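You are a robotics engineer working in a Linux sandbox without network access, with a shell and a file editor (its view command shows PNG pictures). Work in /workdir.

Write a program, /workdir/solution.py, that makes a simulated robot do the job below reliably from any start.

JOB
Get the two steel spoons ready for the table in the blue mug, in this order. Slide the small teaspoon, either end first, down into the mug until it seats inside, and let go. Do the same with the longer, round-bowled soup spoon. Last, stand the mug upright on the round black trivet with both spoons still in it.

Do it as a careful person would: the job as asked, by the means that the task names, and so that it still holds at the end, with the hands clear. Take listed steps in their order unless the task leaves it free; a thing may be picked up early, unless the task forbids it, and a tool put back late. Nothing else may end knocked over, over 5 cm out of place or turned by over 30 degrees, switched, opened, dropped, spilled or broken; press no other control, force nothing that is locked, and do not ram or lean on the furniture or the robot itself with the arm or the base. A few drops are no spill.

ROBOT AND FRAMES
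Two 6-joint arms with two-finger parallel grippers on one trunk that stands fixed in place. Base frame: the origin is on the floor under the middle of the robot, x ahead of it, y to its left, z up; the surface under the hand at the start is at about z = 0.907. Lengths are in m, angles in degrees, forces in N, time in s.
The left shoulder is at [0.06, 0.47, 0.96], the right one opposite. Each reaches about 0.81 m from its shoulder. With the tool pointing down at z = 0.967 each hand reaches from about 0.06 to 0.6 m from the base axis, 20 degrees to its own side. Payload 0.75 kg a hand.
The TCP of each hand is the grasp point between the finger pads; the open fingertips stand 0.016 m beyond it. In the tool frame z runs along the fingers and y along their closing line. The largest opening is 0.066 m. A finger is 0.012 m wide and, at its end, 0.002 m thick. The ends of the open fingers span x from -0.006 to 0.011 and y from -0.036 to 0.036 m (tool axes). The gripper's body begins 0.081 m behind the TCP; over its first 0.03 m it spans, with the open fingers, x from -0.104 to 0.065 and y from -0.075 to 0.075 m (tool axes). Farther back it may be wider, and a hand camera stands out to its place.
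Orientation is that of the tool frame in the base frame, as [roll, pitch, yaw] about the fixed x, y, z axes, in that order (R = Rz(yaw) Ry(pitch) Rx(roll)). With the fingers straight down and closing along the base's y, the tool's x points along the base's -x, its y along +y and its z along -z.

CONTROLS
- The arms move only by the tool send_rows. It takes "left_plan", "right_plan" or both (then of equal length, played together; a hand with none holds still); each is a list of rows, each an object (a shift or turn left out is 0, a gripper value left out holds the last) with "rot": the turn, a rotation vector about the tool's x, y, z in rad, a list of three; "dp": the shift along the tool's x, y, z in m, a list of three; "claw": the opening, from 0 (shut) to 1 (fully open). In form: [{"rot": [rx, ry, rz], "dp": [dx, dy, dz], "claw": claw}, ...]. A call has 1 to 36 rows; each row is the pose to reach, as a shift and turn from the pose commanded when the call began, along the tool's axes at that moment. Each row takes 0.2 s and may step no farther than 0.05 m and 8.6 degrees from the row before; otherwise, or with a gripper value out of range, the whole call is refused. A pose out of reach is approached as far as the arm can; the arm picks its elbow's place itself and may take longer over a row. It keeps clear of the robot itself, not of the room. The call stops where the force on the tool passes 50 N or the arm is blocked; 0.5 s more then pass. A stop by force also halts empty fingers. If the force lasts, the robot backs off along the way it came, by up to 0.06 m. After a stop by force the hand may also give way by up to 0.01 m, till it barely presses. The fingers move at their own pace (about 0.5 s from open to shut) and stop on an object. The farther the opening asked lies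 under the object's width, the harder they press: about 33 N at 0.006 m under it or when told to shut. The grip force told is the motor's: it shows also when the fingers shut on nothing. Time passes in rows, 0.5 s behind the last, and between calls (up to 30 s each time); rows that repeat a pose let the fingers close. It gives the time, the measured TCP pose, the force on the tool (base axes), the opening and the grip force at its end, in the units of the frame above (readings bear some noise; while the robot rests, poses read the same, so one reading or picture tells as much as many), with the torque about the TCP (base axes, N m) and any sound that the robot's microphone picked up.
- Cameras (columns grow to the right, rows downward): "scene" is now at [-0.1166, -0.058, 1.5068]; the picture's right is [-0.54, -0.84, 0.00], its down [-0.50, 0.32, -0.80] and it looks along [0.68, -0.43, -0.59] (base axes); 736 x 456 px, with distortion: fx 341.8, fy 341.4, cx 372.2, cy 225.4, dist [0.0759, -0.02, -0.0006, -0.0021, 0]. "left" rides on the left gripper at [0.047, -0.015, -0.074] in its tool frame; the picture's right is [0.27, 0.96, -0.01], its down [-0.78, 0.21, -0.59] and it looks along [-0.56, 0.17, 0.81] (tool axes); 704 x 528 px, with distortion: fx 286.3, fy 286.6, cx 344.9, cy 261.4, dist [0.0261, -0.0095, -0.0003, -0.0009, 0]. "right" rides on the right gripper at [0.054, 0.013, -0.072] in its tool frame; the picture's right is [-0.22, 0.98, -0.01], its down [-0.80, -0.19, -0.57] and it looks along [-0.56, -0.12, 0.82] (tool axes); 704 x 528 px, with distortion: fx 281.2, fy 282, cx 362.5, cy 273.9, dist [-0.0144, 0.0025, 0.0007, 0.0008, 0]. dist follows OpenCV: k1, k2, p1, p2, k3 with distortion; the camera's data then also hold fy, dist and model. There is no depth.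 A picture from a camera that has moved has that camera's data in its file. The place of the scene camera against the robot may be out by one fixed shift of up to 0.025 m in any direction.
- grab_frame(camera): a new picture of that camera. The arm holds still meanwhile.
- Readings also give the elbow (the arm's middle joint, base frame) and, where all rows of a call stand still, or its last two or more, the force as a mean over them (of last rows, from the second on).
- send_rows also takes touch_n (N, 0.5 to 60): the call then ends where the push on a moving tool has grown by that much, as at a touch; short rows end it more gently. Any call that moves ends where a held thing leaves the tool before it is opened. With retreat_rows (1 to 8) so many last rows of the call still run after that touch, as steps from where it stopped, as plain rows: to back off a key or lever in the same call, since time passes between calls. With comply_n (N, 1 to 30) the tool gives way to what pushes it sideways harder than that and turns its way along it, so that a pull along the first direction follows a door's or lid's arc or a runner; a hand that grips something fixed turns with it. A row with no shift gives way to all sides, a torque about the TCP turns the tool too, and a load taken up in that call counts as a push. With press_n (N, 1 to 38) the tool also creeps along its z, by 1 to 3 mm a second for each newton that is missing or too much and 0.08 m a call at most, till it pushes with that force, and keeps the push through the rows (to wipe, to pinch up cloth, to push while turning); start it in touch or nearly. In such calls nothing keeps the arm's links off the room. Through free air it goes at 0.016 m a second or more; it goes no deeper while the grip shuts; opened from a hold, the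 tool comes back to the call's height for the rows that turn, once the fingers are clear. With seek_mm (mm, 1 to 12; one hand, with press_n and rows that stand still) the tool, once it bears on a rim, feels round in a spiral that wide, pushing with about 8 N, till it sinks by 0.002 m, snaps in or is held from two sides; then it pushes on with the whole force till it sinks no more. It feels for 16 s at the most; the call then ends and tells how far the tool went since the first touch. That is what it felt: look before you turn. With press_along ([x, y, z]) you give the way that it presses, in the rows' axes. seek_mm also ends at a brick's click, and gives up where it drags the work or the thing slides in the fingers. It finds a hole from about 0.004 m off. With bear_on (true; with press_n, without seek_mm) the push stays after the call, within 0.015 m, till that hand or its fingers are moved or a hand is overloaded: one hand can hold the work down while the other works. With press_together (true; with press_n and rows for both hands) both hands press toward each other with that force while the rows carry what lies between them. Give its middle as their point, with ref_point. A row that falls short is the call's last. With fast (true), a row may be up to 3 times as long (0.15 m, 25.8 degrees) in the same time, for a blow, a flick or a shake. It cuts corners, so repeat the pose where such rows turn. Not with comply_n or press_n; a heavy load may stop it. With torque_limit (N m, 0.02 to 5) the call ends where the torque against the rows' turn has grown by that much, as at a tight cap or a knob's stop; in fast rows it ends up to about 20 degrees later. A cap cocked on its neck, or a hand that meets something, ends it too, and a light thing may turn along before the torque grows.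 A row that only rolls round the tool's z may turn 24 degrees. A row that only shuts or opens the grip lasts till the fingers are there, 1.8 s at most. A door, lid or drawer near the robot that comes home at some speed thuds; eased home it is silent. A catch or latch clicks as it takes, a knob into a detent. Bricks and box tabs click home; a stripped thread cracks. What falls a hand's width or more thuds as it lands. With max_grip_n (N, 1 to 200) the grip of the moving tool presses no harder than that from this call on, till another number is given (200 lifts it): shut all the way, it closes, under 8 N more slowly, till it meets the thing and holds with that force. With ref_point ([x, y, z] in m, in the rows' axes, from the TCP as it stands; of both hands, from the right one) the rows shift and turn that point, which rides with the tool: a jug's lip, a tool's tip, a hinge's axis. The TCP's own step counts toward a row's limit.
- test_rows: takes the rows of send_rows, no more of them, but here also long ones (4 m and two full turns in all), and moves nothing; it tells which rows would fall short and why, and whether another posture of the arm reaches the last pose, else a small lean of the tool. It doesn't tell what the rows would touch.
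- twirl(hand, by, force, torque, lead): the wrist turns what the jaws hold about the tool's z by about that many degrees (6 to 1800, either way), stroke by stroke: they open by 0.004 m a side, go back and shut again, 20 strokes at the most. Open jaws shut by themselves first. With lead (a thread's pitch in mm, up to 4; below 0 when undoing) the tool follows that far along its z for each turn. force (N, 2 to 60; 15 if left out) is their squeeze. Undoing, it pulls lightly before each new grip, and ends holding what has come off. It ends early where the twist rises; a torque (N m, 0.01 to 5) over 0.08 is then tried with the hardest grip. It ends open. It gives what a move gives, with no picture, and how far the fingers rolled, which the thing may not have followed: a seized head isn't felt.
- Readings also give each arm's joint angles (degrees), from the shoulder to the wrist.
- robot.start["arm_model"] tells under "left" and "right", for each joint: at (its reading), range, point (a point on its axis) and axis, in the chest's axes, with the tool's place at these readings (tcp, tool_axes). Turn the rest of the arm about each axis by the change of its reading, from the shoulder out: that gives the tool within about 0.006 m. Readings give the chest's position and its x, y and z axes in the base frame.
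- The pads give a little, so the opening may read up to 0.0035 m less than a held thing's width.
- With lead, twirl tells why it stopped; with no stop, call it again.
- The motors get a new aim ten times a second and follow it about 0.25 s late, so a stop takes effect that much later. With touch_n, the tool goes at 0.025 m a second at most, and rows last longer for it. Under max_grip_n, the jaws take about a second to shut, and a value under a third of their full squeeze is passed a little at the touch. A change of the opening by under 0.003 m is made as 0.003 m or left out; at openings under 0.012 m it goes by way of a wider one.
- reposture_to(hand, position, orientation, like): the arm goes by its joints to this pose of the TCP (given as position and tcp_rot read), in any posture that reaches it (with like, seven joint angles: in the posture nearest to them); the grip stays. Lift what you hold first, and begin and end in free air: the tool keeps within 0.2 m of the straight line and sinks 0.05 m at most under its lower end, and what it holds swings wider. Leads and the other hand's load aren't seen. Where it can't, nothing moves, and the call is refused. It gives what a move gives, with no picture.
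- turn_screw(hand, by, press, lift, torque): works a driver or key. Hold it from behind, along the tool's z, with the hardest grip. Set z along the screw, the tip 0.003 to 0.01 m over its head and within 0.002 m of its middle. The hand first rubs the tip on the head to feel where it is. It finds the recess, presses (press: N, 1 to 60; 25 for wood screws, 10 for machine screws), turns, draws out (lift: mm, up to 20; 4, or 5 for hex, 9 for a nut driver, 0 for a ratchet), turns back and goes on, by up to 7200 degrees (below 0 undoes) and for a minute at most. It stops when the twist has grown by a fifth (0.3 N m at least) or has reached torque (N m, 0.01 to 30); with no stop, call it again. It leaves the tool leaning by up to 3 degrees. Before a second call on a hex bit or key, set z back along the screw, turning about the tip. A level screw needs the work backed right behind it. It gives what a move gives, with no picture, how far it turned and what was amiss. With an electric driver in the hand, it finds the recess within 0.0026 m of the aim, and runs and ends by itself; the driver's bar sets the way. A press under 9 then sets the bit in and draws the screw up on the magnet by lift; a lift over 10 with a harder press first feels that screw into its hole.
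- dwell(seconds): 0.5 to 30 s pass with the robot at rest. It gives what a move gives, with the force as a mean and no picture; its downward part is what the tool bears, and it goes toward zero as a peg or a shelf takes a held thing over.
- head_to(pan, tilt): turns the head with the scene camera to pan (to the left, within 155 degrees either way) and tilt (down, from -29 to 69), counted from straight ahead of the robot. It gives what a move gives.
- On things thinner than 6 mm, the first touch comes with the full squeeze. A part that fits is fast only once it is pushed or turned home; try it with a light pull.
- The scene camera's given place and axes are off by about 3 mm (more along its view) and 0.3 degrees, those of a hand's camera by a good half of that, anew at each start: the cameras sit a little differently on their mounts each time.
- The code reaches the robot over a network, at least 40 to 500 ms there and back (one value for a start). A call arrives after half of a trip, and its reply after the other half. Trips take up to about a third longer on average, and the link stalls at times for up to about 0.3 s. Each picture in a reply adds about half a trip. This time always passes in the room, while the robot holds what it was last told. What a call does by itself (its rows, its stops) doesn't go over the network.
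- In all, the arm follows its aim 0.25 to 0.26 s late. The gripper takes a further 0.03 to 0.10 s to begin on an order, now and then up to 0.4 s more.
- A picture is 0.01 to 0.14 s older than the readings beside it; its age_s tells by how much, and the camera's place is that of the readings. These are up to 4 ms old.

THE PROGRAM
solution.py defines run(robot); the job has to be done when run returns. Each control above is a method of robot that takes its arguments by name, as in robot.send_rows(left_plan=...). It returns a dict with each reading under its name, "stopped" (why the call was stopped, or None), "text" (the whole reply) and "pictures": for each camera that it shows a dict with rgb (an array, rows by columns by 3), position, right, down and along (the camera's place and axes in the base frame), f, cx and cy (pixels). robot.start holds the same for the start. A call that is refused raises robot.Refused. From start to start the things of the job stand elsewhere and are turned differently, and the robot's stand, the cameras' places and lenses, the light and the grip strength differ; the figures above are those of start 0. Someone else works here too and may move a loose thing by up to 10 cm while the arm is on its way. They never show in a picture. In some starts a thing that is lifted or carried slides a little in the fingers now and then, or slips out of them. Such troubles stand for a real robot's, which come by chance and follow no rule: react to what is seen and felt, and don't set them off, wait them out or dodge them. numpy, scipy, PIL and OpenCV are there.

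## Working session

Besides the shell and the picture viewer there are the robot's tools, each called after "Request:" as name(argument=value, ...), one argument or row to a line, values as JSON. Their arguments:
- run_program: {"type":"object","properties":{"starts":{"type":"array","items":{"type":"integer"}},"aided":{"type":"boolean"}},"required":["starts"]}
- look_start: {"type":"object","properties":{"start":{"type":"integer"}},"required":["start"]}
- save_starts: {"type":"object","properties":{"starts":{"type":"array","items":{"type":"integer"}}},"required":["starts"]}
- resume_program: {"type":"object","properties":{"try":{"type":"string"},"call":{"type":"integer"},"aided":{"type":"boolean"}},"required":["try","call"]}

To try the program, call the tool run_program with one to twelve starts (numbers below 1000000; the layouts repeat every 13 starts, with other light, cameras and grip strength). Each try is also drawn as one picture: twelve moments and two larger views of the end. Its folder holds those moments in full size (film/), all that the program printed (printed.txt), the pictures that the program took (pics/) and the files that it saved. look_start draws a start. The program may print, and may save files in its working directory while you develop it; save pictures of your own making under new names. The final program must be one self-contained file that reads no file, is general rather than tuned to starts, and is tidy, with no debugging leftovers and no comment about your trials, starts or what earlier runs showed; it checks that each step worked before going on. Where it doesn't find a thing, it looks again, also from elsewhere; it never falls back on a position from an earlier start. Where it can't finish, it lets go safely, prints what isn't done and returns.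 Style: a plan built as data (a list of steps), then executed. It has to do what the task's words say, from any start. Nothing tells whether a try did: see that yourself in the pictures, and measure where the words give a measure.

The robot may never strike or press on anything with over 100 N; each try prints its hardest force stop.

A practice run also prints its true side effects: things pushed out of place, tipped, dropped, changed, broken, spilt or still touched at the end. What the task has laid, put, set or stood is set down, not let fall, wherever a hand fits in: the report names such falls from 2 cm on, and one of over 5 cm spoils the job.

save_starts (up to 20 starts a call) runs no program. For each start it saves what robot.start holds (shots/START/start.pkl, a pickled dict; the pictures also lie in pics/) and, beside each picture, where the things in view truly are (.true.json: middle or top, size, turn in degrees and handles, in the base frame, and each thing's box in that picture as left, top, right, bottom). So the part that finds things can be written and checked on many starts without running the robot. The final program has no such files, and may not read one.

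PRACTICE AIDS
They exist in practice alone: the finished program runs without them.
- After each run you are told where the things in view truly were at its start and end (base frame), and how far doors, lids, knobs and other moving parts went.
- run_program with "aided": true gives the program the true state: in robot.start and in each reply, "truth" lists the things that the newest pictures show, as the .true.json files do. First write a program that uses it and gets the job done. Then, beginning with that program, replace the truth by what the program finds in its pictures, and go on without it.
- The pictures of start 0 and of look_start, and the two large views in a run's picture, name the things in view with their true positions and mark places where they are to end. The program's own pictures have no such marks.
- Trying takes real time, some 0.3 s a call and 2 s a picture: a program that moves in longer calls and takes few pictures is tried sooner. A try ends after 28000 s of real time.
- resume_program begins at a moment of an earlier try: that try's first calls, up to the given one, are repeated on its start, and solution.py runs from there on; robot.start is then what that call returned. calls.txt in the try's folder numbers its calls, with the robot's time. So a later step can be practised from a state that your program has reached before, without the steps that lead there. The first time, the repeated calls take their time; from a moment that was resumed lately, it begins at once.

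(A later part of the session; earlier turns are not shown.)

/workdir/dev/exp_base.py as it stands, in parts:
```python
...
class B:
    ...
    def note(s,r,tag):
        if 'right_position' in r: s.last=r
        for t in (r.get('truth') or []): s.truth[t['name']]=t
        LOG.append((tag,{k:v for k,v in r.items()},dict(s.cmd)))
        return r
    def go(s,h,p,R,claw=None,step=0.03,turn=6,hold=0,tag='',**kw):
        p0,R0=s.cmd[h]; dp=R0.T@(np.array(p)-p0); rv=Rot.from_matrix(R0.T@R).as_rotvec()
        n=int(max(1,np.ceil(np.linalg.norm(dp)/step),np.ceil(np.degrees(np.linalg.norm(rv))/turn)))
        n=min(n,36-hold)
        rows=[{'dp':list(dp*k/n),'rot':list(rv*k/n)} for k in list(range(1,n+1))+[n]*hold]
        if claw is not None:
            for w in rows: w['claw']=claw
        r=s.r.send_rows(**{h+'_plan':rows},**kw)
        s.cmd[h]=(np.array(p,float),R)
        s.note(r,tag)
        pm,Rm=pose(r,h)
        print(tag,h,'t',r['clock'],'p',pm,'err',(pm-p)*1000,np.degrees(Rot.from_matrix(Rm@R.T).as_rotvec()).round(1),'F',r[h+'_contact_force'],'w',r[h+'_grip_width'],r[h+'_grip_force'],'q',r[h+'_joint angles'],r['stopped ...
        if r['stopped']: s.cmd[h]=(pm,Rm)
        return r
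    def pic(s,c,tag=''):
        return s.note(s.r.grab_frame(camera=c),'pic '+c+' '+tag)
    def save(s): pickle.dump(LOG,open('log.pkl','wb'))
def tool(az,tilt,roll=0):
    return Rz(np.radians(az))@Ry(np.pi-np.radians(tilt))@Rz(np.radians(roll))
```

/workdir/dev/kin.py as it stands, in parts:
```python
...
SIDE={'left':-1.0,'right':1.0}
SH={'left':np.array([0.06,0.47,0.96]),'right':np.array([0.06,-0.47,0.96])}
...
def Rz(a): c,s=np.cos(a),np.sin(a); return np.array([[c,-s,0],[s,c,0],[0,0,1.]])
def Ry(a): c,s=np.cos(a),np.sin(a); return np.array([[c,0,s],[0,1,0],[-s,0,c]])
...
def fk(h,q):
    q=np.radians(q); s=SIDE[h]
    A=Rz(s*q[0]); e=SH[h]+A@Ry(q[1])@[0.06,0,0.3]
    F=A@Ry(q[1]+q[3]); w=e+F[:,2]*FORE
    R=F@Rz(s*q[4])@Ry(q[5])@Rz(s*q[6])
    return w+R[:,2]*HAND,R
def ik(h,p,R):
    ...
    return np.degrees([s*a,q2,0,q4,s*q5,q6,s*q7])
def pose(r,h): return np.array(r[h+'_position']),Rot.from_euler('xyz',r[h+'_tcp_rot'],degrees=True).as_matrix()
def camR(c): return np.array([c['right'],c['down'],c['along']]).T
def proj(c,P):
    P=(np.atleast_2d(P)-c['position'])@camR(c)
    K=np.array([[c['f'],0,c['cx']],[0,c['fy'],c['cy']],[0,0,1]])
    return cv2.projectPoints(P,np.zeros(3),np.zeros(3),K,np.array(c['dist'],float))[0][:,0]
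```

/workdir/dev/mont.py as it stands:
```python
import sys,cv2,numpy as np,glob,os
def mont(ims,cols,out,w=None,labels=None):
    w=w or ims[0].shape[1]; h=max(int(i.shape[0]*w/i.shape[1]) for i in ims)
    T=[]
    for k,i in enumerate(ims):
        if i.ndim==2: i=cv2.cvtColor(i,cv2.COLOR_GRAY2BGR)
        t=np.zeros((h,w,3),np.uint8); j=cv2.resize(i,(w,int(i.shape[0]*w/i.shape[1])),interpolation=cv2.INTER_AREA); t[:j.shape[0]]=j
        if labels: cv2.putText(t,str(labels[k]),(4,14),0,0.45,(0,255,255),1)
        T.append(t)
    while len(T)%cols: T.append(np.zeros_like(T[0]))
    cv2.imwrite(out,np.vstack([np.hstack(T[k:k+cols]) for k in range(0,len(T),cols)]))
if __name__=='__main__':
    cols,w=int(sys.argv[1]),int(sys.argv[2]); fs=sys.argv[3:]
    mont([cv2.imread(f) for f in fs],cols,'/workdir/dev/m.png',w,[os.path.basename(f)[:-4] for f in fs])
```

Request:
run_program(
  starts=[4,7,2],
  aided=true,
)

```text
start 4: the program ran to its end; ended at 59 s after 57 calls; force stops 0; side effects: none; picture: runs/004_start4/film.png
truly, at the start (base frame, m): teaspoon middle [0.438, 0.152, 0.914], turned -85.0 degrees; mug middle [0.342, -0.096, 0.956], turned -177.0 degrees; soup spoon middle [0.334, -0.38, 0.916], turned 99.0 degrees; trivet middle [0.545, -0.342, 0.917], turned 1.0 degrees; squash bottle cap middle [0.341, -0.625, 1.131], turned -123.0 degrees; squash bottle middle [0.341, -0.625, 1.021], turned -123.0 degrees
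truly, at the end (base frame, m): teaspoon middle [0.438, 0.152, 0.914], turned -85.0 degrees; mug middle [0.342, -0.096, 0.956], turned -177.0 degrees; soup spoon middle [0.334, -0.38, 0.916], turned 99.0 degrees; trivet middle [0.526, -0.368, 0.917], turned 18.0 degrees; dial middle [0.747, -0.186, 0.953], turned to 0.0 degrees (shut 0.0, open 355.0); kitchen timer middle [0.747, -0.186, 0.924], turned -76.0 degrees; lemon juicer middle [0.876, -0.168, 0.948], turned -73.0 degrees; lemon middle [0.824, -0.332, 0.953], turned -66.0 degrees; tumbler middle [0.852, 0.098, 0.953], turned -65.0 degrees; water jug middle [0.959, 0.01, 1.009], turned 110.0 degrees
truly, parts that move: dial turns from 0 (shut) to 355 (open) degrees: 0 at the start, 0 to 0 on the way, 0 at the end; top drawer unit drawer slides from 0 (shut) to 506 (open) mm: 0 at the start, 0 to 0 on the way, 0 at the end; second drawer unit drawer slides from 0 (shut) to 506 (open) mm: 0 at the start, 0 to 0 on the way, 0 at the end

start 7: the program ran to its end; ended at 57 s after 57 calls; force stops 0; side effects: none; picture: runs/004_start7/film.png
truly, at the start (base frame, m): teaspoon middle [0.466, 0.247, 0.924], turned 145.0 degrees; mug middle [0.437, -0.056, 0.969], turned 40.0 degrees; soup spoon middle [0.43, -0.272, 0.926], turned 91.0 degrees; trivet middle [0.649, -0.102, 0.927], turned 85.0 degrees; juice glass middle [0.602, -0.593, 0.956], turned -60.0 degrees; top drawer unit drawer middle [0.538, -0.417, 0.786], slid to 0.0 (shut 0.0, open 0.492)
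truly, at the end (base frame, m): teaspoon middle [0.466, 0.247, 0.924], turned 145.0 degrees; mug middle [0.437, -0.056, 0.969], turned 40.0 degrees; soup spoon middle [0.426, -0.271, 0.926], turned 90.0 degrees; trivet middle [0.649, -0.102, 0.927], turned 85.0 degrees; dial middle [0.828, -0.154, 0.963], turned to 0.0 degrees (shut 0.0, open 355.0); kitchen timer middle [0.828, -0.154, 0.934], turned -55.0 degrees; lemon middle [0.886, -0.271, 0.963], turned -64.0 degrees; lemon juicer middle [0.929, -0.083, 0.955], turned -57.0 degrees; wooden board middle [0.912, -0.386, 0.926], turned -94.0 degrees; top drawer unit drawer middle [0.538, -0.417, 0.786], slid to 0.0 (shut 0.0, open 0.492); lemon half middle [0.884, -0.445, 0.95], turned -94.0 degrees; lemon half middle [0.952, -0.358, 0.95], turned -44.0 degrees
truly, parts that move: top drawer unit drawer slides from 0 (shut) to 492 (open) mm: 0 at the start, 0 to 0 on the way, 0 at the end; dial turns from 0 (shut) to 355 (open) degrees: 0 at the start, 0 to 0 on the way, 0 at the end; second drawer unit drawer slides from 0 (shut) to 492 (open) mm: 0 at the start, 0 to 0 on the way, 0 at the end

start 2: the program ran to its end; ended at 79 s after 57 calls; force stops 0; side effects: none; picture: runs/004_start2/film.png
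truly, at the start (base frame, m): teaspoon middle [0.456, 0.247, 0.918], turned -26.0 degrees; mug middle [0.543, 0.098, 0.96], turned 107.0 degrees; soup spoon middle [0.401, -0.292, 0.92], turned 122.0 degrees; trivet middle [0.584, -0.141, 0.92], turned -87.0 degrees; lid middle [0.639, 0.249, 1.005], turned -32.0 degrees
truly, at the end (base frame, m): teaspoon middle [0.456, 0.247, 0.918], turned -26.0 degrees; mug middle [0.543, 0.098, 0.96], turned 107.0 degrees; soup spoon middle [0.401, -0.292, 0.92], turned 122.0 degrees; trivet middle [0.584, -0.139, 0.92], turned -87.0 degrees; spice jar middle [0.727, -0.341, 0.961], turned 66.0 degrees; dial middle [0.765, -0.042, 0.961], turned to 0.0 degrees (shut 0.0, open 355.0); kitchen timer middle [0.765, -0.042, 0.929], turned -103.0 degrees; lemon middle [0.878, -0.158, 0.953], turned -55.0 degrees; top drawer unit drawer middle [0.557, -0.354, 0.78], slid to 0.0 (shut 0.0, open 0.488); juice glass middle [0.74, -0.484, 0.951], turned -96.0 degrees; lemon half middle [0.901, -0.331, 0.944], turned -85.0 degrees; wooden board middle [0.922, -0.268, 0.919], turned -85.0 degrees; lemon juicer middle [0.889, 0.012, 0.951], turned -41.0 degrees; lemon half middle [0.959, -0.234, 0.944], turned -35.0 degrees; lid middle [0.639, 0.249, 1.005], turned -32.0 degrees
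truly, parts that move: dial turns from 0 (shut) to 355 (open) degrees: 0 at the start, 0 to 0 on the way, 0 at the end; top drawer unit drawer slides from 0 (shut) to 488 (open) mm: 0 at the start, 0 to 0 on the way, 0 at the end; second drawer unit drawer slides from 0 (shut) to 488 (open) mm: 0 at the start, 0 to 0 on the way, 0 at the end
```

```bash
cd /workdir && cat > dev/ba.py <<'EOF'
import sys; sys.path.insert(0,'/workdir/dev')
from kin import *
import pickle
from scipy.optimize import least_squares
from scipy.sparse import lil_matrix
np.set_printoptions(precision=1,suppress=True,linewidth=200)
def norm(c,uv):
    K=np.array([[c['f'],0,c['cx']],[0,c['fy'],c['cy']],[0,0,1]])
    return cv2.undistortPoints(np.array(uv,float).reshape(-1,1,2),K,np.array(c['dist'],float))[:,0]
def ba(run,h='right'):
    L=pickle.load(open(run+'/log.pkl','rb')); V=[]; last=None
    for tag,r,cmd in L:
        if 'right_position' in r: last=r
        if h in r['pictures']: V.append((r['pictures'][h],last,r['truth']))
    st=np.array([cv2.cvtColor(v[0]['rgb'],cv2.COLOR_RGB2GRAY) for v in V])
    mask=cv2.erode(((st.max(0)>130)|(np.arange(528)[:,None]<190)).astype(np.uint8),np.ones((9,9)))
    sift=cv2.SIFT_create(1500,contrastThreshold=0.02)
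    F=[sift.detectAndCompute(g,mask) for g in st]
    X=[norm(v[0],[k.pt for k in f[0]]) for v,f in zip(V,F)]
    par={}
    def find(a):
        while par.setdefault(a,a)!=a: a=par[a]
        return a
    bf=cv2.BFMatcher()
    def ray(i,x): d=np.c_[x,np.ones(len(x))]@camR(V[i][0]).T; return d/np.linalg.norm(d,axis=1)[:,None]
    for i in range(len(V)):
        for j in range(i):
            m=[a for a,b in bf.knnMatch(F[i][1],F[j][1],k=2) if a.distance<0.7*b.distance]
            if len(m)<15: continue
            a=np.array([x.queryIdx for x in m]); b=np.array([x.trainIdx for x in m])
            E,inl=cv2.findEssentialMat(X[i][a],X[j][b],np.eye(3),cv2.RANSAC,0.999,0.004)
            if inl is None or inl.sum()<14: continue
            for p,q,k in zip(a,b,inl[:,0]):
                if k: par[find((i,p))]=find((j,q))
    T={}
    for k in list(par): T.setdefault(find(k),[]).append(k)
    T=[t for t in T.values() if len(t)>=3 and len({i for i,_ in t})==len(t)]
    C=np.array([v[0]['position'] for v in V]); R0=np.array([camR(v[0]) for v in V])
    P=[]
    for t in T:
        i,p=t[0]; d=ray(i,X[i][[p]])[0]; s=np.geomspace(0.1,3,40); Q=C[i]+s[:,None]*d
        e=0
        for j,q in t[1:]:
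            D=Q-C[j]; D/=np.linalg.norm(D,axis=1)[:,None]; e=e+np.linalg.norm(D-ray(j,X[j][[q]]),axis=1)**2
        P.append(Q[np.argmin(e)])
    P=np.array(P); ci=np.array([i for t in T for i,_ in t]); pi=np.array([n for n,t in enumerate(T) for _ in t]); ob=np.array([X[i][p] for t in T for i,p in t])
    ob=np.c_[ob,np.ones(len(ob))]; ob/=np.linalg.norm(ob,axis=1)[:,None]
    n=len(V)
    # anchors: centres of small things in truth boxes
    A=[]
    for i,v in enumerate(V):
        for t in v[2]:
            bx=t.get('box') or (t.get('boxes') or {}).get(h)
            if bx and t['name'] in('trivet',): A.append((i,t,np.array(bx,float)))
    import scipy.sparse as sp, scipy.sparse.linalg as sl
    Rc=R0.copy(); Cc=C.copy()
    def skew(v): return np.cross(np.eye(3)[None],v[:,None,:])
    for it in range(60):
        D=P[pi]-Cc[ci]; dist=np.linalg.norm(D,axis=1); U=D/dist[:,None]; O=np.einsum('nij,nj->ni',Rc[ci],ob)
        r=U-O; e=np.linalg.norm(r,axis=1); sc=max(0.003,0.1*0.8**it); w=1/np.sqrt(1+(e/sc)**2)/0.003
        JP=(np.eye(3)-U[:,:,None]*U[:,None,:])/dist[:,None,None]; JR=skew(O)
        J=np.concatenate([JR,-JP,JP],2)*w[:,None,None]
        cols=np.concatenate([6*ci[:,None]+np.arange(6),6*n+3*pi[:,None]+np.arange(3)],1)
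        rows=np.arange(len(r)*3).reshape(-1,3)
        M=sp.coo_matrix((J.ravel(),(np.repeat(rows,9).ravel(),np.repeat(cols[:,None,:],3,1).ravel())),shape=(len(r)*3,6*n+3*len(P))).tocsr()
        g=M.T@(r*w[:,None]).ravel(); H=M.T@M
        dr=Rot.from_matrix(Rc@R0.transpose(0,2,1)).as_rotvec(); x=np.c_[dr,Cc-C].ravel(); pw=np.tile([1/0.06**2]*3+[1/0.008**2]*3,n)
        g[:6*n]+=pw*x; H=H+sp.diags(np.r_[pw,np.full(3*len(P),30.)])
        dx=-sl.spsolve(H.tocsc(),g); d=dx[:6*n].reshape(n,6)
        Rc=Rot.from_rotvec(d[:,:3]).as_matrix()@Rc; Cc+=d[:,3:]; P+=dx[6*n:].reshape(-1,3)
    print(run,len(T),'med px',np.median(e)*300)
    out=[]
    for i,v in enumerate(V):
        p,R=pose(v[1],h); dR=Rc[i]@R0[i].T; pt=Cc[i]+dR@(p-C[i]); rv=Rot.from_matrix(dR).as_rotvec()
        cnt=((ci==i)&(e<0.005)).sum()
        out.append((np.array(v[1][h+'_joint angles']),p,R,pt,dR@R,cnt))
    return out
if __name__=='__main__':
    for run in sys.argv[1:]:
        o=ba(run); pickle.dump(o,open(run+'/ba.pkl','wb'))
        if run==sys.argv[1]:
          for q,p,R,pt,Rt,cnt in o: print(q.round(0),cnt,'dp',(pt-p)*1000,'rot tool',np.degrees(Rot.from_matrix(R.T@Rt).as_rotvec()))
EOF
python3 dev/ba.py runs/004_start4 runs/004_start7 runs/004_start2; python3 -c "
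import pickle
L=pickle.load(open('runs/004_start4/log.pkl','rb')); print(L[3][1]['truth'][:2])"
```

```text
runs/004_start4 480 med px 0.26841359745524446
[ 37.  -5.   0.  69.  -0. 116.  37.] 79 dp [-8.   1.2  2.4] rot tool [-0.5  2.  -0.7]
[ 32. -17.   0.  98.  -3.  46.   3.] 200 dp [-1.2 -0.4 -3.7] rot tool [ 0.8  1.4 -0.4]
[ 32. -17.   0.  98.  -2.  45. -37.] 135 dp [ 0.9 -0.9 -2. ] rot tool [-0.6  1.5 -0.4]
[ 32. -17.   0.  98.  -3.  45. -76.] 137 dp [ 1.5 -0.9 -2.7] rot tool [-1.4  0.6 -0.4]
[  32.  -17.    0.   99.   -3.   45. -116.] 106 dp [-0.2 -1.1 -3.8] rot tool [-1.6 -0.5 -0.2]
[  32.  -17.    0.   99.   -3.   45. -161.] 32 dp [-2.3  2.4 -3.6] rot tool [-1.1 -1.4 -0.5]
[  32.  -18.    0.   99.   -3.   45. -117.] 97 dp [-0.2 -0.5 -5.3] rot tool [-1.5 -0.5 -0.1]
[ 32. -18.   0.  99.  -2.  45. -57.] 133 dp [-0.7 -0.2 -3.5] rot tool [-0.9  1.1 -0.5]
[ 32. -18.   0.  99.  -3.  45.   3.] 215 dp [-1.1  0.3 -3.9] rot tool [ 0.8  1.4 -0.4]
[ 32. -18.   0.  99.  -2.  45.  42.] 141 dp [-1.9 -0.3 -5.3] rot tool [ 1.5  0.5 -0.5]
[ 32. -18.   0.  99.  -2.  45.  82.] 110 dp [-1.9 -0.1 -5.8] rot tool [ 1.5 -0.5 -0.4]
[ 32. -18.   0.  99.  -3.  45. 123.] 59 dp [-2.1  1.4 -5.6] rot tool [ 1.  -1.5 -0.5]
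[ 32. -18.   0.  99.  -2.  45. 168.] 46 dp [-3.1  1.1 -4.2] rot tool [-0.2 -1.6 -0.3]
[ 40.  12.   0.  64.   0.  49. 165.] 13 dp [ 0.  -2.5 -1.7] rot tool [-0.5 -0.4 -0.5]
[ 40.  12.   0.  84.   0.  30. 165.] 16 dp [ 2.9  4.3 -1.1] rot tool [ 0.2 -1.2 -0.4]
[ 45.   2.   0.  93. -20.  36. 175.] 25 dp [ 1.   1.  -1.3] rot tool [ 0.2 -1.2 -0.3]
[31. 13.  0. 67. 15. 60. 74.] 78 dp [ 2.   0.9 -3.9] rot tool [ 0.9  0.1 -0.4]
[ 24.  41.   0.  14.  23. 113.  38.] 68 dp [-2.6 -1.5 -6.6] rot tool [-0.4  1.  -0.4]
[ 26.  29.   0.  59.  27.  82. -12.] 58 dp [-2.   6.  -0.3] rot tool [-0.4  0.5 -1. ]
[ 23.  28.   0.  62.  38.  82. -57.] 10 dp [-1.2  5.5  1.5] rot tool [-1.  -0.2 -1.1]
[  12.   41.    0.   48.   40.   99. -104.] 1 dp [-25.9 -39.2  46.9] rot tool [ -5.9 -22.8 -15.5]
[ 15.  32.   0.  75.  38.  71. -54.] 0 dp [ 0.3 -0.2  0.1] rot tool [ 0.1 -0.1  0.2]
[ 16.   8.   0. 108.  32.  56. -16.] 0 dp [-0. -0.  0.] rot tool [-0. -0.  0.]
[28. 14.  0. 79. 19. 78. 47.] 7 dp [-5.2  3.2 -1. ] rot tool [ 1.2  1.9 -0.9]
[ 30.  37.   0.  38.  16. 100.  94.] 0 dp [ 0. -0.  0.] rot tool [0. 0. 0.]
[33. 53.  0. 12.  7. 88. 44.] 42 dp [ 2.4  0.4 10.1] rot tool [-1.3 -0.8 -0.6]
[32. 58.  0.  8.  9. 86. 38.] 46 dp [ 6.1  0.9 30.9] rot tool [-3.8 -4.9 -1.5]
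[ 33.  56.   0.   2.  -2.  85. -47.] 52 dp [ 5.4 -0.9 -4.9] rot tool [-1.1  0.8 -0.2]
[  26.   50.    0.    2.   20.   93. -120.] 7 dp [ 0.8 -1.9 -3. ] rot tool [-0.6 -0.2 -0.5]
runs/004_start7 368 med px 0.2638978537245761
runs/004_start2 535 med px 0.29610143646804765
[{'name': 'teaspoon', 'centre': [0.438, 0.152, 0.914], 'size': [0.129, 0.026, 0.013], 'yaw': -85.0, 'tilt': 0, 'foot_top_z': [0.907, 0.921], 'handles': [[0.436, 0.17, 0.914]]}, {'name': 'mug', 'centre': [0.342, -0.096, 0.956], 'size': [0.107, 0.072, 0.098], 'yaw': -177.0, 'tilt': 0, 'foot_top_z': [0.907, 1.005], 'handles': [[0.293, -0.099, 0.965]]}]
```

```bash
cd /workdir && cat > dev/chk2.py <<'EOF'
import sys; sys.path.insert(0,'/workdir/dev')
from kin import *
from mont import mont
import pickle,json
np.set_printoptions(precision=0,suppress=True,linewidth=200)
def model(t):
    c=np.array(t['centre']); y=np.radians(t['yaw']); u=np.array([np.cos(y),np.sin(y),0]); v=np.array([-u[1],u[0],0]); L,W,H=t['size']; z0,z1=t['foot_top_z']
    a=np.linspace(0,6.283,40); ring=np.c_[np.cos(a),np.sin(a),0*a]
    if t['name']=='trivet': P=c+ring*L/2; P[:,2]=z1-0.003; return P
    if t['name']=='mug':
        m=c-u*(L-W)/2; A=m+ring*W/2; Bb=A.copy(); A[:,2]=z0; Bb[:,2]=z1; return np.vstack([A,Bb,c+u*L/2])
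    if 'spoon' in t['name']:
        return np.vstack([c+u*(L-W)/2+ring*W/2,c-u*L/2])
ims=[]
for i in range(20):
    s=pickle.load(open(f'shots/{i}/start.pkl','rb'))
    for h in('left','right'):
        c=s['pictures'][h]; o=[]
        im=c['rgb'][...,::-1].copy()
        for t in json.load(open(f'shots/{i}/pics/000_{h}.true.json'))['things']:
            if 'box' in t and t['name'] in('trivet','mug','teaspoon','soup spoon'):
                uv=proj(c,model(t)); d=np.r_[uv.min(0),uv.max(0)]-t['box']
                if abs(d[:2]-d[2:]).max()<9: o.append((t['name'][:3],(d[:2]+d[2:])/2,np.array(t['box']).reshape(2,2).mean(0)))
        if o: print(i,h,*[f'{n} {d} at {a}' for n,d,a in o])
EOF
python3 dev/chk2.py
```

```text
0 right sou [-16.   1.] at [404. 135.] tri [-11.   1.] at [398. 309.]
1 left tea [12. 22.] at [458. 227.] mug [15.  1.] at [257. 262.]
2 right sou [11.  8.] at [548. 198.]
3 left tea [-4.  5.] at [398. 276.] mug [-9.  6.] at [280. 272.]
4 left tea [-1. -2.] at [ 46. 176.]
4 right mug [-12. -14.] at [588. 119.] sou [-8.  3.] at [270. 118.] tri [ 1. -1.] at [330. 280.]
5 right sou [-4. 13.] at [328. 213.] tri [-9. 16.] at [392. 326.]
8 right sou [-9. 16.] at [351. 186.] tri [-8. 15.] at [388. 322.]
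9 left tea [-3. -8.] at [308. 202.] mug [ 1. -8.] at [286. 326.] sou [-3. -7.] at [168. 130.]
9 right sou [13.  1.] at [360. 174.] tri [7. 1.] at [364. 320.]
10 right sou [ 2. -6.] at [326. 262.] tri [ 3. -8.] at [442. 343.]
11 right tri [13. -0.] at [379. 316.]
13 right sou [-12.  10.] at [285. 183.] tri [-9. 12.] at [300. 327.]
14 left tea [16. 24.] at [459. 204.] mug [16. -1.] at [262. 270.]
17 right sou [-5.  6.] at [266. 176.] tri [1. 1.] at [326. 290.]
18 right mug [-4. 18.] at [471. 278.] sou [-0. 16.] at [270. 234.] tri [-9. 20.] at [369. 353.]
19 left tea [-10.  -6.] at [302. 287.] mug [-16. -11.] at [296. 185.]
19 right sou [-9.  2.] at [356. 289.] tri [-9.  2.] at [432. 342.]
```

```bash
cd /workdir && python3 -c "
import pickle
L=pickle.load(open('runs/003_start4/log.pkl','rb'))
for tag,r,c in L[16:26]: print(tag,[(t['centre']) for t in r['truth'] if t['name']=='soup spoon'])
L=pickle.load(open('runs/004_start4/log.pkl','rb'))
for tag,r,c in L[27:35:2]: print(r['stopped'], r['right_position'],c['right'][0], r['text'].split('head pan')[1])
"
cat > dev/exp3.py <<'EOF'
def goq(b,h,q):
    q0=np.array(b.last[h+'_joint angles']); p0,R0=pose(b.last,h)
    n=int(np.abs(q-q0).sum()/8)+2
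    S=[fk(h,q0+(q-q0)*k/n) for k in range(1,n+1)]
    while S:
        ch,S=S[:36],S[36:]
        rows=[{'dp':list(R0.T@(p-p0)),'rot':list(Rot.from_matrix(R0.T@R).as_rotvec())} for p,R in ch]
        r=b.note(b.r.send_rows(**{h+'_plan':rows}),'q' if not S else 'mid')
        p0,R0=ch[-1]
def run(robot):
    b=B(robot)
    try:
        sp=b.truth['soup spoon']; c=np.array(sp['centre']); az=sp['yaw']; u=np.array([np.cos(np.radians(az)),np.sin(np.radians(az)),0])
        z0=sp['foot_top_z'][0]
        g=c-u*(sp['size'][0]/2-0.025); g[2]=z0
        R=tool(az,15); h='right'
        b.go('left',[0.3,0.47,1.2],tool(0,0))
        b.go(h,g+[0,0,0.2],R,tag='above')
        b.go(h,g+[0,0,0.05],R,claw=0.7,tag='5')
        sp=b.truth['soup spoon']; c=np.array(sp['centre']); az=sp['yaw']; u=np.array([np.cos(np.radians(az)),np.sin(np.radians(az)),0])
        g=c-u*(sp['size'][0]/2-0.025); g[2]=z0; R=tool(az,15)
        b.go(h,g+[0,0,0.05],R,claw=0.7,tag='5')
        r=b.go(h,g+[0,0,-0.005],R,step=0.004,tag='touch',touch_n=5)
        p,Rm=b.cmd[h]
        b.go(h,p+[0,0,0.002],Rm,claw=0,hold=3,tag='shut')
        b.go(h,p+[0,0,0.25],Rm,tag='lift')
        rng=np.random.default_rng(0); n=0
        q=np.array(b.last[h+'_joint angles'])
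        while n<45:
            P=rng.uniform([0.3,-0.4,1.12],[0.55,0.1,1.28]); a=np.degrees(np.arctan2(P[1]+0.47,P[0]-0.06))
            R=tool(a+rng.uniform(-70,70),rng.uniform(0,75),rng.uniform(-180,180))
            k=ik(h,P,R)
            if k is None or k[3]<15 or not 15<k[5]<120 or abs(k[6])>168 or abs(k[4])>120 or np.abs(k-q).max()>70 or k[0]<-5: continue
            if (P-0.14*R[:,0]+0.05*R[:,2])[2]<1.05: continue
            goq(b,h,k); q=k; n+=1
    finally:
        b.save()
EOF
cat dev/kin.py dev/exp_base.py dev/exp3.py | sed 's/^        print(tag,h/        if tag in("touch","lift"): print(tag,h/' > solution.py
```

```text
lift [[0.329, -0.381, 0.958]]
pic right  [[0.329, -0.381, 0.959]]
lift [[0.329, -0.385, 1.193]]
pic right  [[0.329, -0.385, 1.194]]
a [[0.497, -0.225, 1.2]]
pic right  [[0.498, -0.224, 1.2]]
b [[0.463, -0.196, 1.166]]
pic right  [[0.463, -0.196, 1.166]]
pic scene  [[0.463, -0.196, 1.166]]
c [[0.461, -0.238, 1.133]]Traceback (most recent call last):
  File "<string>", line 6, in <module>
    for tag,r,c in L[27:35:2]: print(r['stopped'], r['right_position'],c['right'][0], r['text'].split('head pan')[1])
                                                   ~^^^^^^^^^^^^^^^^^^
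KeyError: 'right_position'
```

Request:
run_program(
  starts=[7,8,2,19],
  aided=true,
)

```text
start 7: the program ran to its end; ended at 216 s after 52 calls; force stops 0; side effects: soup spoon is still touched; picture: runs/005_start7/film.png
truly, at the start (base frame, m): teaspoon middle [0.466, 0.247, 0.924], turned 145.0 degrees; mug middle [0.437, -0.056, 0.969], turned 40.0 degrees; soup spoon middle [0.43, -0.272, 0.926], turned 91.0 degrees; trivet middle [0.649, -0.102, 0.927], turned 85.0 degrees; juice glass middle [0.602, -0.593, 0.956], turned -60.0 degrees; top drawer unit drawer middle [0.538, -0.417, 0.786], slid to 0.0 (shut 0.0, open 0.492)
truly, at the end (base frame, m): teaspoon middle [0.466, 0.247, 0.924], turned 145.0 degrees; mug middle [0.437, -0.056, 0.969], turned 40.0 degrees; soup spoon middle [0.322, -0.183, 1.136], turned 94.0 degrees; trivet middle [0.649, -0.102, 0.927], turned 85.0 degrees
truly, parts that move: top drawer unit drawer slides from 0 (shut) to 492 (open) mm: 0 at the start, 0 to 0 on the way, 0 at the end; second drawer unit drawer slides from 0 (shut) to 492 (open) mm: 0 at the start, 0 to 0 on the way, 0 at the end; dial turns from 0 (shut) to 355 (open) degrees: 0 at the start, 0 to 0 on the way, 0 at the end
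touch right t 10.1 p [ 0.4332 -0.3345  0.9352] err [ 2.1354 -1.5093 23.2   ] [-0.2 -0.4 -0.3] F [-4.5, -0.9, -3.5] w 0.046 0.0 q [12.8, 9.1, 0.0, 104.2, 16.0, 64.1, -84.7] stopped in row 11 (right hand): the force on the tool changed by as much as was asked; the commanded pose now lies on the row's line, as far along as the tool got []
lift right t 13.9 p [ 0.4322 -0.3339  1.1855] err [-1.   0.6  0.3] [-0.1  0.5  0.3] F [-18.8, -4.5, -18.0] w 0.0103 33.4 q [12.9, 11.0, 0.0, 52.2, 15.6, 113.1, -71.6] None []

start 8: the program ran to its end; ended at 216 s after 52 calls; force stops 0; side effects: soup spoon on the floor; picture: runs/005_start8/film.png
truly, at the start (base frame, m): teaspoon middle [0.551, 0.129, 0.917], turned 83.0 degrees; mug middle [0.406, 0.001, 0.959], turned -112.0 degrees; soup spoon middle [0.346, -0.188, 0.919], turned 73.0 degrees; trivet middle [0.597, -0.179, 0.919], turned -79.0 degrees
truly, at the end (base frame, m): teaspoon middle [0.551, 0.129, 0.917], turned 83.0 degrees; mug middle [0.406, 0.001, 0.959], turned -112.0 degrees; trivet middle [0.597, -0.179, 0.919], turned -79.0 degrees; lemon middle [0.77, -0.277, 0.952], turned -17.0 degrees; top drawer unit drawer middle [0.537, -0.391, 0.779], slid to 0.0 (shut 0.0, open 0.504); juice glass middle [0.699, -0.547, 0.952], turned -141.0 degrees; dial middle [0.766, -0.062, 0.96], turned to 0.0 degrees (shut 0.0, open 355.0)
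truly, parts that move: top drawer unit drawer slides from 0 (shut) to 504 (open) mm: 0 at the start, 0 to 0 on the way, 0 at the end; second drawer unit drawer slides from 0 (shut) to 504 (open) mm: 0 at the start, 0 to 0 on the way, 0 at the end; dial turns from 0 (shut) to 355 (open) degrees: 0 at the start, 0 to 0 on the way, 0 at the end
touch right t 9.7 p [ 0.3291 -0.2446  0.9296] err [ 0.7885  1.2564 24.6   ] [ 1.  -0.3  0. ] F [1.1, -1.0, -0.8] w 0.0461 0.5 q [34.3, -3.3, 0.0, 121.5, 12.9, 50.1, -46.0] stopped in row 12 (right hand): the force on the tool changed by as much as was asked; the commanded pose now lies on the row's line, as far along as the tool got []
lift right t 14.2 p [ 0.3265 -0.2452  1.1803] err [-2.6 -0.6  0.7] [-0.7  0.5 -0. ] F [-8.3, -5.4, -10.7] w 0.0 21.2 q [34.7, -6.1, 0.0, 74.9, 9.7, 99.3, -35.8] stopped in row 9 (right hand): the held thing left the tool; the commanded pose is now the measured one []

start 2: the program ran to its end; ended at 229 s after 52 calls; force stops 0; side effects: soup spoon was dropped, not set down; picture: runs/005_start2/film.png
truly, at the start (base frame, m): teaspoon middle [0.456, 0.247, 0.918], turned -26.0 degrees; mug middle [0.543, 0.098, 0.96], turned 107.0 degrees; soup spoon middle [0.401, -0.292, 0.92], turned 122.0 degrees; trivet middle [0.584, -0.141, 0.92], turned -87.0 degrees; lid middle [0.639, 0.249, 1.005], turned -32.0 degrees
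truly, at the end (base frame, m): teaspoon middle [0.456, 0.247, 0.918], turned -26.0 degrees; mug middle [0.543, 0.098, 0.96], turned 107.0 degrees; soup spoon middle [0.541, -0.378, 0.921], turned 139.0 degrees; trivet middle [0.584, -0.141, 0.92], turned -87.0 degrees; lid middle [0.727, -0.341, 1.005], turned 66.0 degrees; lid middle [0.639, 0.249, 1.005], turned -32.0 degrees
truly, parts that move: top drawer unit drawer slides from 0 (shut) to 488 (open) mm: 0 at the start, 0 to 0 on the way, 0 at the end; second drawer unit drawer slides from 0 (shut) to 488 (open) mm: 0 at the start, 0 to 0 on the way, 0 at the end; dial turns from 0 (shut) to 355 (open) degrees: 0 at the start, 0 to 0 on the way, 0 at the end
touch right t 12.7 p [ 0.4387 -0.3495  0.9265] err [ 2.9903 -1.9528 20.5   ] [-0.2 -0.5 -0.3] F [-0.5, -0.2, -0.8] w 0.0456 0.1 q [10.8, 14.8, 0.0, 97.7, 14.3, 73.0, -115.9] stopped in row 12 (right hand): the force on the tool changed by as much as was asked; the commanded pose now lies on the row's line, as far along as the tool got []
lift right t 17.3 p [ 0.4364 -0.3483  1.1782] err [-2.3  1.2  1.7] [0.  0.4 0.3] F [-22.2, -4.2, -20.5] w 0.0112 21.9 q [11.0, 17.7, 0.0, 43.7, 16.4, 122.9, -102.6] None []

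start 19: the program ran to its end; ended at 222 s after 52 calls; force stops 0; side effects: soup spoon is still touched; picture: runs/005_start19/film.png
truly, at the start (base frame, m): teaspoon middle [0.558, 0.144, 0.91], turned -142.0 degrees; mug middle [0.383, 0.115, 0.948], turned 88.0 degrees; soup spoon middle [0.492, -0.194, 0.912], turned 82.0 degrees; trivet middle [0.646, -0.083, 0.912], turned 0.0 degrees; lid middle [0.6, 0.346, 0.998], turned 93.0 degrees; spice jar middle [0.6, 0.346, 0.953], turned 93.0 degrees
truly, at the end (base frame, m): teaspoon middle [0.558, 0.144, 0.91], turned -142.0 degrees; mug middle [0.383, 0.115, 0.948], turned 88.0 degrees; soup spoon middle [0.328, -0.181, 1.132], turned 91.0 degrees; trivet middle [0.646, -0.083, 0.912], turned 0.0 degrees; lid middle [0.6, 0.346, 0.998], turned 93.0 degrees; spice jar middle [0.6, 0.346, 0.953], turned 93.0 degrees
truly, parts that move: top drawer unit drawer slides from 0 (shut) to 486 (open) mm: 0 at the start, 0 to 0 on the way, 0 at the end; dial turns from 0 (shut) to 355 (open) degrees: 0 at the start, 0 to 0 on the way, 0 at the end; second drawer unit drawer slides from 0 (shut) to 486 (open) mm: 0 at the start, 0 to 0 on the way, 0 at the end; third drawer unit drawer slides from 0 (shut) to 486 (open) mm: 0 at the start, 0 to 0 on the way, 0 at the end
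touch right t 11.9 p [ 0.4836 -0.2557  0.9235] err [ 0.2983  0.1918 25.5   ] [ 0.7  0.1 -0. ] F [-8.7, -3.5, -2.9] w 0.0462 0.5 q [21.1, 21.3, 0.0, 88.6, 15.3, 63.3, -67.0] stopped in row 11 (right hand): the force on the tool changed by as much as was asked; the commanded pose now lies on the row's line, as far along as the tool got []
lift right t 15.9 p [ 0.4837 -0.256   1.1717] err [ 0.1 -0.3 -1.8] [-0.6  1.1 -0.2] F [-9.5, -3.3, -6.3] w 0.0105 31.1 q [21.1, 34.9, 0.0, 15.1, 16.2, 122.5, -50.9] None []
```

```bash
cd /workdir && cat > dev/fit3.py <<'EOF'
import sys; sys.path.insert(0,'/workdir/dev')
from kin import *
import pickle
from scipy.optimize import least_squares
np.set_printoptions(precision=1,suppress=True,linewidth=200)
def grav(h,q):
    def U(q):
        qq=np.radians(q); A=Rz(SIDE[h]*qq[0]); e=SH[h]+A@Ry(qq[1])@[0.06,0,0.3]; p,R=fk(h,q); w=p-0.2*R[:,2]
        return 9.81*(0.8*(SH[h]*0.3+e*0.7)[2]+0.8*(e+w)[2]/2+0.75*(w+0.075*R[:,2]-0.01*R[:,0])[2])
    return np.array([(U(q+np.eye(7)[j]*0.01)-U(q))/np.radians(0.01) for j in range(7)])
for st in (7,19,2):
    L=pickle.load(open(f'runs/005_start{st}/log.pkl','rb')); D=[]
    for tag,r,c in L:
        t=[t for t in r['truth'] if t['name']=='soup spoon']
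        if tag in('q','lift') and t and r['right_grip_width']>0.003: D.append((np.array(r['right_joint angles']),pose(r,'right'),t[0],r))
        if st==2 and t and len(D)<6 and r['clock']<50:
            p,R=pose(r,'right'); print(tag,r['clock'],R.T@(t[0]['centre']-p)*1000,r['right_grip_width'],r['stopped'])
    if len(D)<20: continue
    G=[grav('right',d[0]) for d in D]; J=[0,1,3,4,5,6]
    for mode in range(5):
        def res(x):
            o=[]
            for (q,(p,R),t,r),g in zip(D,G):
                dq=np.zeros(7)
                if mode>=1: dq[J]=x[6:12]
                if mode>=2: dq[J]+=x[12:18]*g[J]
                if mode>=3: dq[J]+=x[18:24]*np.tanh(g[J]/0.03)
                if mode>=4: dq[J]+=x[24:30]*np.sin(np.radians(q[J]))+x[30:36]*np.cos(np.radians(q[J]))
                p0,R0=fk('right',q); p1,R1=fk('right',q+dq); pt=p+p1-p0; Rt=R1@R0.T@R
                Ro=Rt@Ry(np.radians(-165))@Rot.from_rotvec(np.radians(x[3:6])).as_matrix()
                e=(pt+Rt@x[:3]/1000-t['centre'])*1000
                dy=(np.degrees(np.arctan2(Ro[1,0],Ro[0,0]))-t['yaw']+180)%360-180
                o+=[*e,np.degrees(np.arccos(Ro[2,2]))-t['tilt'],dy*np.hypot(Ro[0,0],Ro[1,0])]
            return np.r_[o,x[6:]*0.1]
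        f=least_squares(res,np.zeros(36)); e=f.fun[:-30].reshape(-1,5)
        print(st,mode,'rms',np.sqrt((e**2).mean(0)),*f.x.reshape(-1,6)[:mode+1+(mode==4)])
EOF
python3 dev/fit3.py; cat runs/005_start8/calls.txt | head -9 | cut -c1-200
```

```text
7 0 rms [2.1 2.7 3.4 2.4 1.6] [-56.7   4.4  31.   -0.2   4.3   3.9]
7 1 rms [1.7 2.  3.2 2.2 1.6] [-57.4   1.1  30.9   0.1   4.5   1.6] [-0.3  0.2 -0.3  0.2  0.9 -2.5]
7 2 rms [1.6 1.9 3.1 2.1 1.5] [-57.7   2.7  32.   -0.7   4.4   3.1] [-0.4  0.8 -1.3  0.4  1.  -1. ] [-0.   0.1 -0.2 -1.3 -1.6 12.7]
7 3 rms [1.6 1.9 3.1 2.1 1.5] [-57.6   2.6  31.9  -0.8   4.4   3.1] [-0.4  0.4 -0.6  0.4  1.3 -1. ] [ 0.   0.1 -0.1 -1.6 -1.8 -5.8] [-0.  -0.4  0.6  0.1  0.3  1.1]
7 4 rms [1.5 1.8 3.  2.  1.4] [-58.2   3.6  32.   -1.3   4.4   4. ] [ 0.6  2.5 -2.2 -1.   1.4 -0.2] [-0.   0.9 -0.9 -1.5 -2.9  1.4] [ 0.  -2.5  2.2 -0.2  0.4  0.3] [-1.   5.2  0.   0.1  0.6 -0.6] [-0.6  0.1 -0.6  1.7 -0.7  0.4]
19 0 rms [3.2 3.5 4.5 2.9 2. ] [-57.    1.8  35.    0.8   4.8   0.4]
19 1 rms [2.  2.1 3.5 2.4 1.6] [-57.6  -7.1  32.4   2.3   4.9  -6.1] [ 0.2  0.5 -0.4 -1.2  1.3 -6.6]
19 2 rms [1.8 2.  3.2 2.2 1.5] [-58.1  -7.   34.    1.7   4.8  -5.9] [ 0.1  1.2 -2.9 -1.   1.5 -6.5] [ 0.   0.1 -0.5 -1.4 -2.  19.3]
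19 3 rms [1.8 2.  3.2 2.2 1.5] [-58.   -7.1  34.    1.7   4.8  -6. ] [ 0.1  0.6 -1.4 -1.   1.8 -6.7] [-0.   0.1 -0.5 -1.7 -2.1 -3.6] [-0.  -0.6  1.4  0.1  0.3  1.3]
19 4 rms [1.7 1.8 3.1 2.1 1.4] [-58.3  -8.4  33.5   1.8   4.8  -7.1] [ 0.8  1.6 -1.9 -2.5  1.7 -7.8] [ 0.   0.5 -0.7 -1.9 -2.8  3.1] [-0.  -1.6  1.9 -0.2  0.4  0.7] [-0.9  2.7 -0.   0.3  0.7 -0.2] [-0.3  0.2 -0.5  2.  -0.1  0.4]
start 0.0 [-104.3  178.4  235.6] 0.066 None
 1.1 [-104.3  178.4  235.6] 0.066 None
above 6.2 [-16.4  -2.3 202.1] 0.066 None
5 8.1 [-55.    2.2  61.3] 0.046 None
5 9.2 [-55.4   2.3  60.3] 0.046 None
touch 12.7 [-64.9   1.9  23.6] 0.0456 stopped in row 12 (right hand): the force on the tool changed by as much as was asked; the commanded pose now lies on the row's line, as far along as the tool got
shut 14.5 [-65.6  -2.3  23.6] 0.0112 None
lift 17.3 [-17.4   0.7  80.3] 0.0112 None
q 21.8 [-16.8  -4.3  78. ] 0.0112 None
q 25.4 [-21.7   2.6  73. ] 0.0112 None
q 29.8 [-29.6  -1.6  73.7] 0.0112 None
q 32.8 [-22.4 206.  314.7] 0.0 stopped in row 9 (right hand): the held thing left the tool; the commanded pose is now the measured one
q 38.1 [ 19.8 144.1 343.5] 0.0 None
q 42.8 [201.6  83.5 163.3] 0.0 None
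q 47.0 [178.7 279.8 208.2] 0.0 None
1 0.8 s send_rows
2 4.0 s send_rows
3 5.9 s send_rows
4 6.7 s send_rows
5 9.7 s send_rows
6 11.1 s send_rows
7 14.2 s send_rows
8 18.2 s send_rows
9 24.0 s send_rows
```

```bash
cd /workdir && cat > dev/exp4.py <<'EOF'
def run(robot):
    b=B(robot); h='right'
    def rep(tag):
        t=b.truth['soup spoon']; p,R=pose(b.last,h)
        print(tag,b.last['clock'],(R.T@(t['centre']-p)*1000).round(),'tilt',t['tilt'],'w',b.last[h+'_grip_width'],b.last[h+'_grip_force'],(b.last['stopped'] or '')[30:60])
    try:
        b.go('left',[0.3,0.47,1.2],tool(0,0))
        first=True
        for d,t in((0.095,0),(0.11,0),(0.11,30),(0.125,0),(0.125,30),(0.11,15)):
            for z in (0.15,0.05):
                sp=b.truth['soup spoon']; c=np.array(sp['centre']); az=sp['yaw']; u=np.array([np.cos(np.radians(az)),np.sin(np.radians(az)),0])
                g=c+u*(sp['size'][0]/2-d); g[2]=sp['foot_top_z'][0]; R=tool(az,t)
                if z<0.1 or first: b.go(h,g+[0,0,z],R,claw=0.6)
            first=False
            r=b.go(h,g+[0,0,-0.005],R,step=0.004,tag='touch',touch_n=5)
            p,Rm=b.cmd[h]; print('==',d,t,'touch at',round(p[2]-g[2],4))
            b.go(h,p,Rm,claw=0,hold=3); rep('shut')
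            b.go(h,p+[0,0,0.05],Rm,step=0.01); rep('lift')
            b.note(robot.dwell(seconds=6),'dwell'); rep('wait')
            if t==15: break
            b.go(h,p+[0,0,0.001],Rm,step=0.01)
            b.go(h,p+[0,0,0.001],Rm,claw=0.6)
            b.go(h,p+[0,0,0.04],Rm)
        b.go(h,[0.4,-0.15,1.1],tool(60,30))
        b.go(h,[0.4,-0.03,1.1],tool(0,30));rep('show')
        b.go('left',[0.42,0.09,1.09],tool(-90,45)); b.pic('left')
    finally:
        b.save()
EOF
cat dev/kin.py dev/exp_base.py dev/exp4.py | sed 's/^        print(tag,h/        if 0: print(tag,h/' > solution.py
```

```text
(no output)
```

Request:
run_program(
  starts=[8,2],
  aided=true,
)

```text
start 8: the program ran to its end; ended at 112 s after 51 calls; force stops 0; side effects: none; picture: runs/006_start8/film.png
truly, at the start (base frame, m): teaspoon middle [0.551, 0.129, 0.917], turned 83.0 degrees; mug middle [0.406, 0.001, 0.959], turned -112.0 degrees; soup spoon middle [0.346, -0.188, 0.919], turned 73.0 degrees; trivet middle [0.597, -0.179, 0.919], turned -79.0 degrees
truly, at the end (base frame, m): teaspoon middle [0.551, 0.129, 0.917], turned 83.0 degrees; mug middle [0.406, 0.001, 0.959], turned -112.0 degrees; soup spoon middle [0.347, -0.194, 0.919], turned 79.0 degrees; trivet middle [0.597, -0.179, 0.919], turned -79.0 degrees; tumbler middle [0.716, 0.209, 0.958], turned -86.0 degrees; dial middle [0.766, -0.062, 0.96], turned to 0.0 degrees (shut 0.0, open 355.0); kitchen timer middle [0.766, -0.062, 0.928], turned -26.0 degrees
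truly, parts that move: top drawer unit drawer slides from 0 (shut) to 504 (open) mm: 0 at the start, 0 to 0 on the way, 0 at the end; second drawer unit drawer slides from 0 (shut) to 504 (open) mm: 0 at the start, 0 to 0 on the way, 0 at the end; dial turns from 0 (shut) to 355 (open) degrees: 0 at the start, 0 to 0 on the way, 0 at the end
== 0.095 0 touch at 0.0177
shut 10.2 [-7. -3.  9.] tilt 16 w 0.0063 27.9 
lift 12.0 [-8. -3.  8.] tilt 17 w 0.0061 28.0 
wait 18.6 [-8. -3.  9.] tilt 18 w 0.0061 27.9 
== 0.11 0 touch at 0.0279
shut 27.2 [-26.  -4.  14.] tilt 15 w 0.0077 28.1 
lift 29.1 [-25.  -6.  14.] tilt 14 w 0.0077 27.9 
wait 35.7 [-25.  -6.  14.] tilt 14 w 0.0077 27.7 
== 0.11 30 touch at 0.0375
shut 44.8 [-11.   4.  31.] tilt 1 w 0.0074 28.3 
lift 47.1 [14.  1. 63.] tilt 0 w 0.0 22.2  the held thing left the tool;
wait 53.8 [14.  1. 63.] tilt 0 w 0.0 21.6 
== 0.125 0 touch at 0.0482
shut 61.9 [-40.  -0.  40.] tilt 0 w 0.0 22.1 
lift 63.5 [-41.  -1.  78.] tilt 0 w 0.0 22.3 
wait 70.1 [-41.  -1.  79.] tilt 0 w 0.0 22.3 
== 0.125 30 touch at 0.0386
shut 78.9 [-20.  -0.  45.] tilt 0 w 0.0 22.1 
lift 80.7 [-1. -2. 81.] tilt 0 w 0.0 21.6 
wait 87.3 [-1. -2. 82.] tilt 0 w 0.0 22.1 
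== 0.11 15 touch at 0.0491
shut 95.2 [-15.  -1.  45.] tilt 0 w 0.0 21.6 
lift 96.8 [-6. -1. 84.] tilt 0 w 0.0 21.9 
wait 103.4 [-5. -1. 85.] tilt 0 w 0.0 21.8 
show 107.7 [ 140. -163.  133.] tilt 0 w 0.0 22.5

start 2: the program ran to its end; ended at 132 s after 51 calls; force stops 0; side effects: soup spoon is still touched; picture: runs/006_start2/film.png
truly, at the start (base frame, m): teaspoon middle [0.456, 0.247, 0.918], turned -26.0 degrees; mug middle [0.543, 0.098, 0.96], turned 107.0 degrees; soup spoon middle [0.401, -0.292, 0.92], turned 122.0 degrees; trivet middle [0.584, -0.141, 0.92], turned -87.0 degrees; lid middle [0.639, 0.249, 1.005], turned -32.0 degrees
truly, at the end (base frame, m): teaspoon middle [0.456, 0.247, 0.918], turned -26.0 degrees; mug middle [0.543, 0.098, 0.96], turned 107.0 degrees; soup spoon middle [0.422, -0.034, 1.085], turned -6.0 degrees; trivet middle [0.584, -0.141, 0.92], turned -87.0 degrees; lid middle [0.639, 0.249, 1.005], turned -32.0 degrees; spice jar middle [0.639, 0.249, 0.961], turned -32.0 degrees; dial middle [0.765, -0.042, 0.961], turned to 0.0 degrees (shut 0.0, open 355.0); kitchen timer middle [0.765, -0.042, 0.929], turned -103.0 degrees
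truly, parts that move: top drawer unit drawer slides from 0 (shut) to 488 (open) mm: 0 at the start, 0 to 0 on the way, 0 at the end; second drawer unit drawer slides from 0 (shut) to 488 (open) mm: 0 at the start, 0 to 0 on the way, 0 at the end; dial turns from 0 (shut) to 355 (open) degrees: 0 at the start, 0 to 0 on the way, 0 at the end
== 0.095 0 touch at 0.0157
shut 13.2 [-7.  1.  6.] tilt 0 w 0.0056 22.3 
lift 15.3 [-7.  1.  6.] tilt 2 w 0.0056 22.1 
wait 22.2 [-7.  1.  6.] tilt 1 w 0.0056 22.0 
== 0.11 0 touch at 0.0255
shut 32.7 [-20.  -4.  18.] tilt 13 w 0.0 17.0 
lift 34.9 [-20.  -7.  55.] tilt 13 w 0.0 17.2 
wait 41.7 [-20.  -7.  55.] tilt 13 w 0.0 17.1 
== 0.11 30 touch at 0.0461
shut 52.3 [-2. -0. 36.] tilt 13 w 0.0 17.5 
lift 54.2 [20. -1. 70.] tilt 13 w 0.0 16.9 
wait 61.1 [20. -1. 71.] tilt 13 w 0.0 17.3 
== 0.125 0 touch at 0.0281
shut 72.2 [-35.  -2.  12.] tilt 13 w 0.0088 22.2 
lift 74.3 [-35.  -3.  13.] tilt 12 w 0.0088 22.0 
wait 81.3 [-32.  -9.  52.] tilt 13 w 0.0 17.4 
== 0.125 30 touch at 0.0196
shut 92.6 [-29.  -7.  20.] tilt 7 w 0.0088 21.9 
lift 94.7 [-29.  -5.  21.] tilt 5 w 0.0088 21.5 
wait 101.6 [-29.  -5.  21.] tilt 6 w 0.0088 22.6 
== 0.11 15 touch at 0.0289
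shut 112.2 [-16.  -3.  18.] tilt 14 w 0.0076 21.9 
lift 114.3 [-15.  -2.  18.] tilt 12 w 0.0076 21.8 
wait 121.2 [-16.  -2.  18.] tilt 13 w 0.0076 21.9 
show 126.8 [-10.  -4.  25.] tilt 16 w 0.0072 21.9
```

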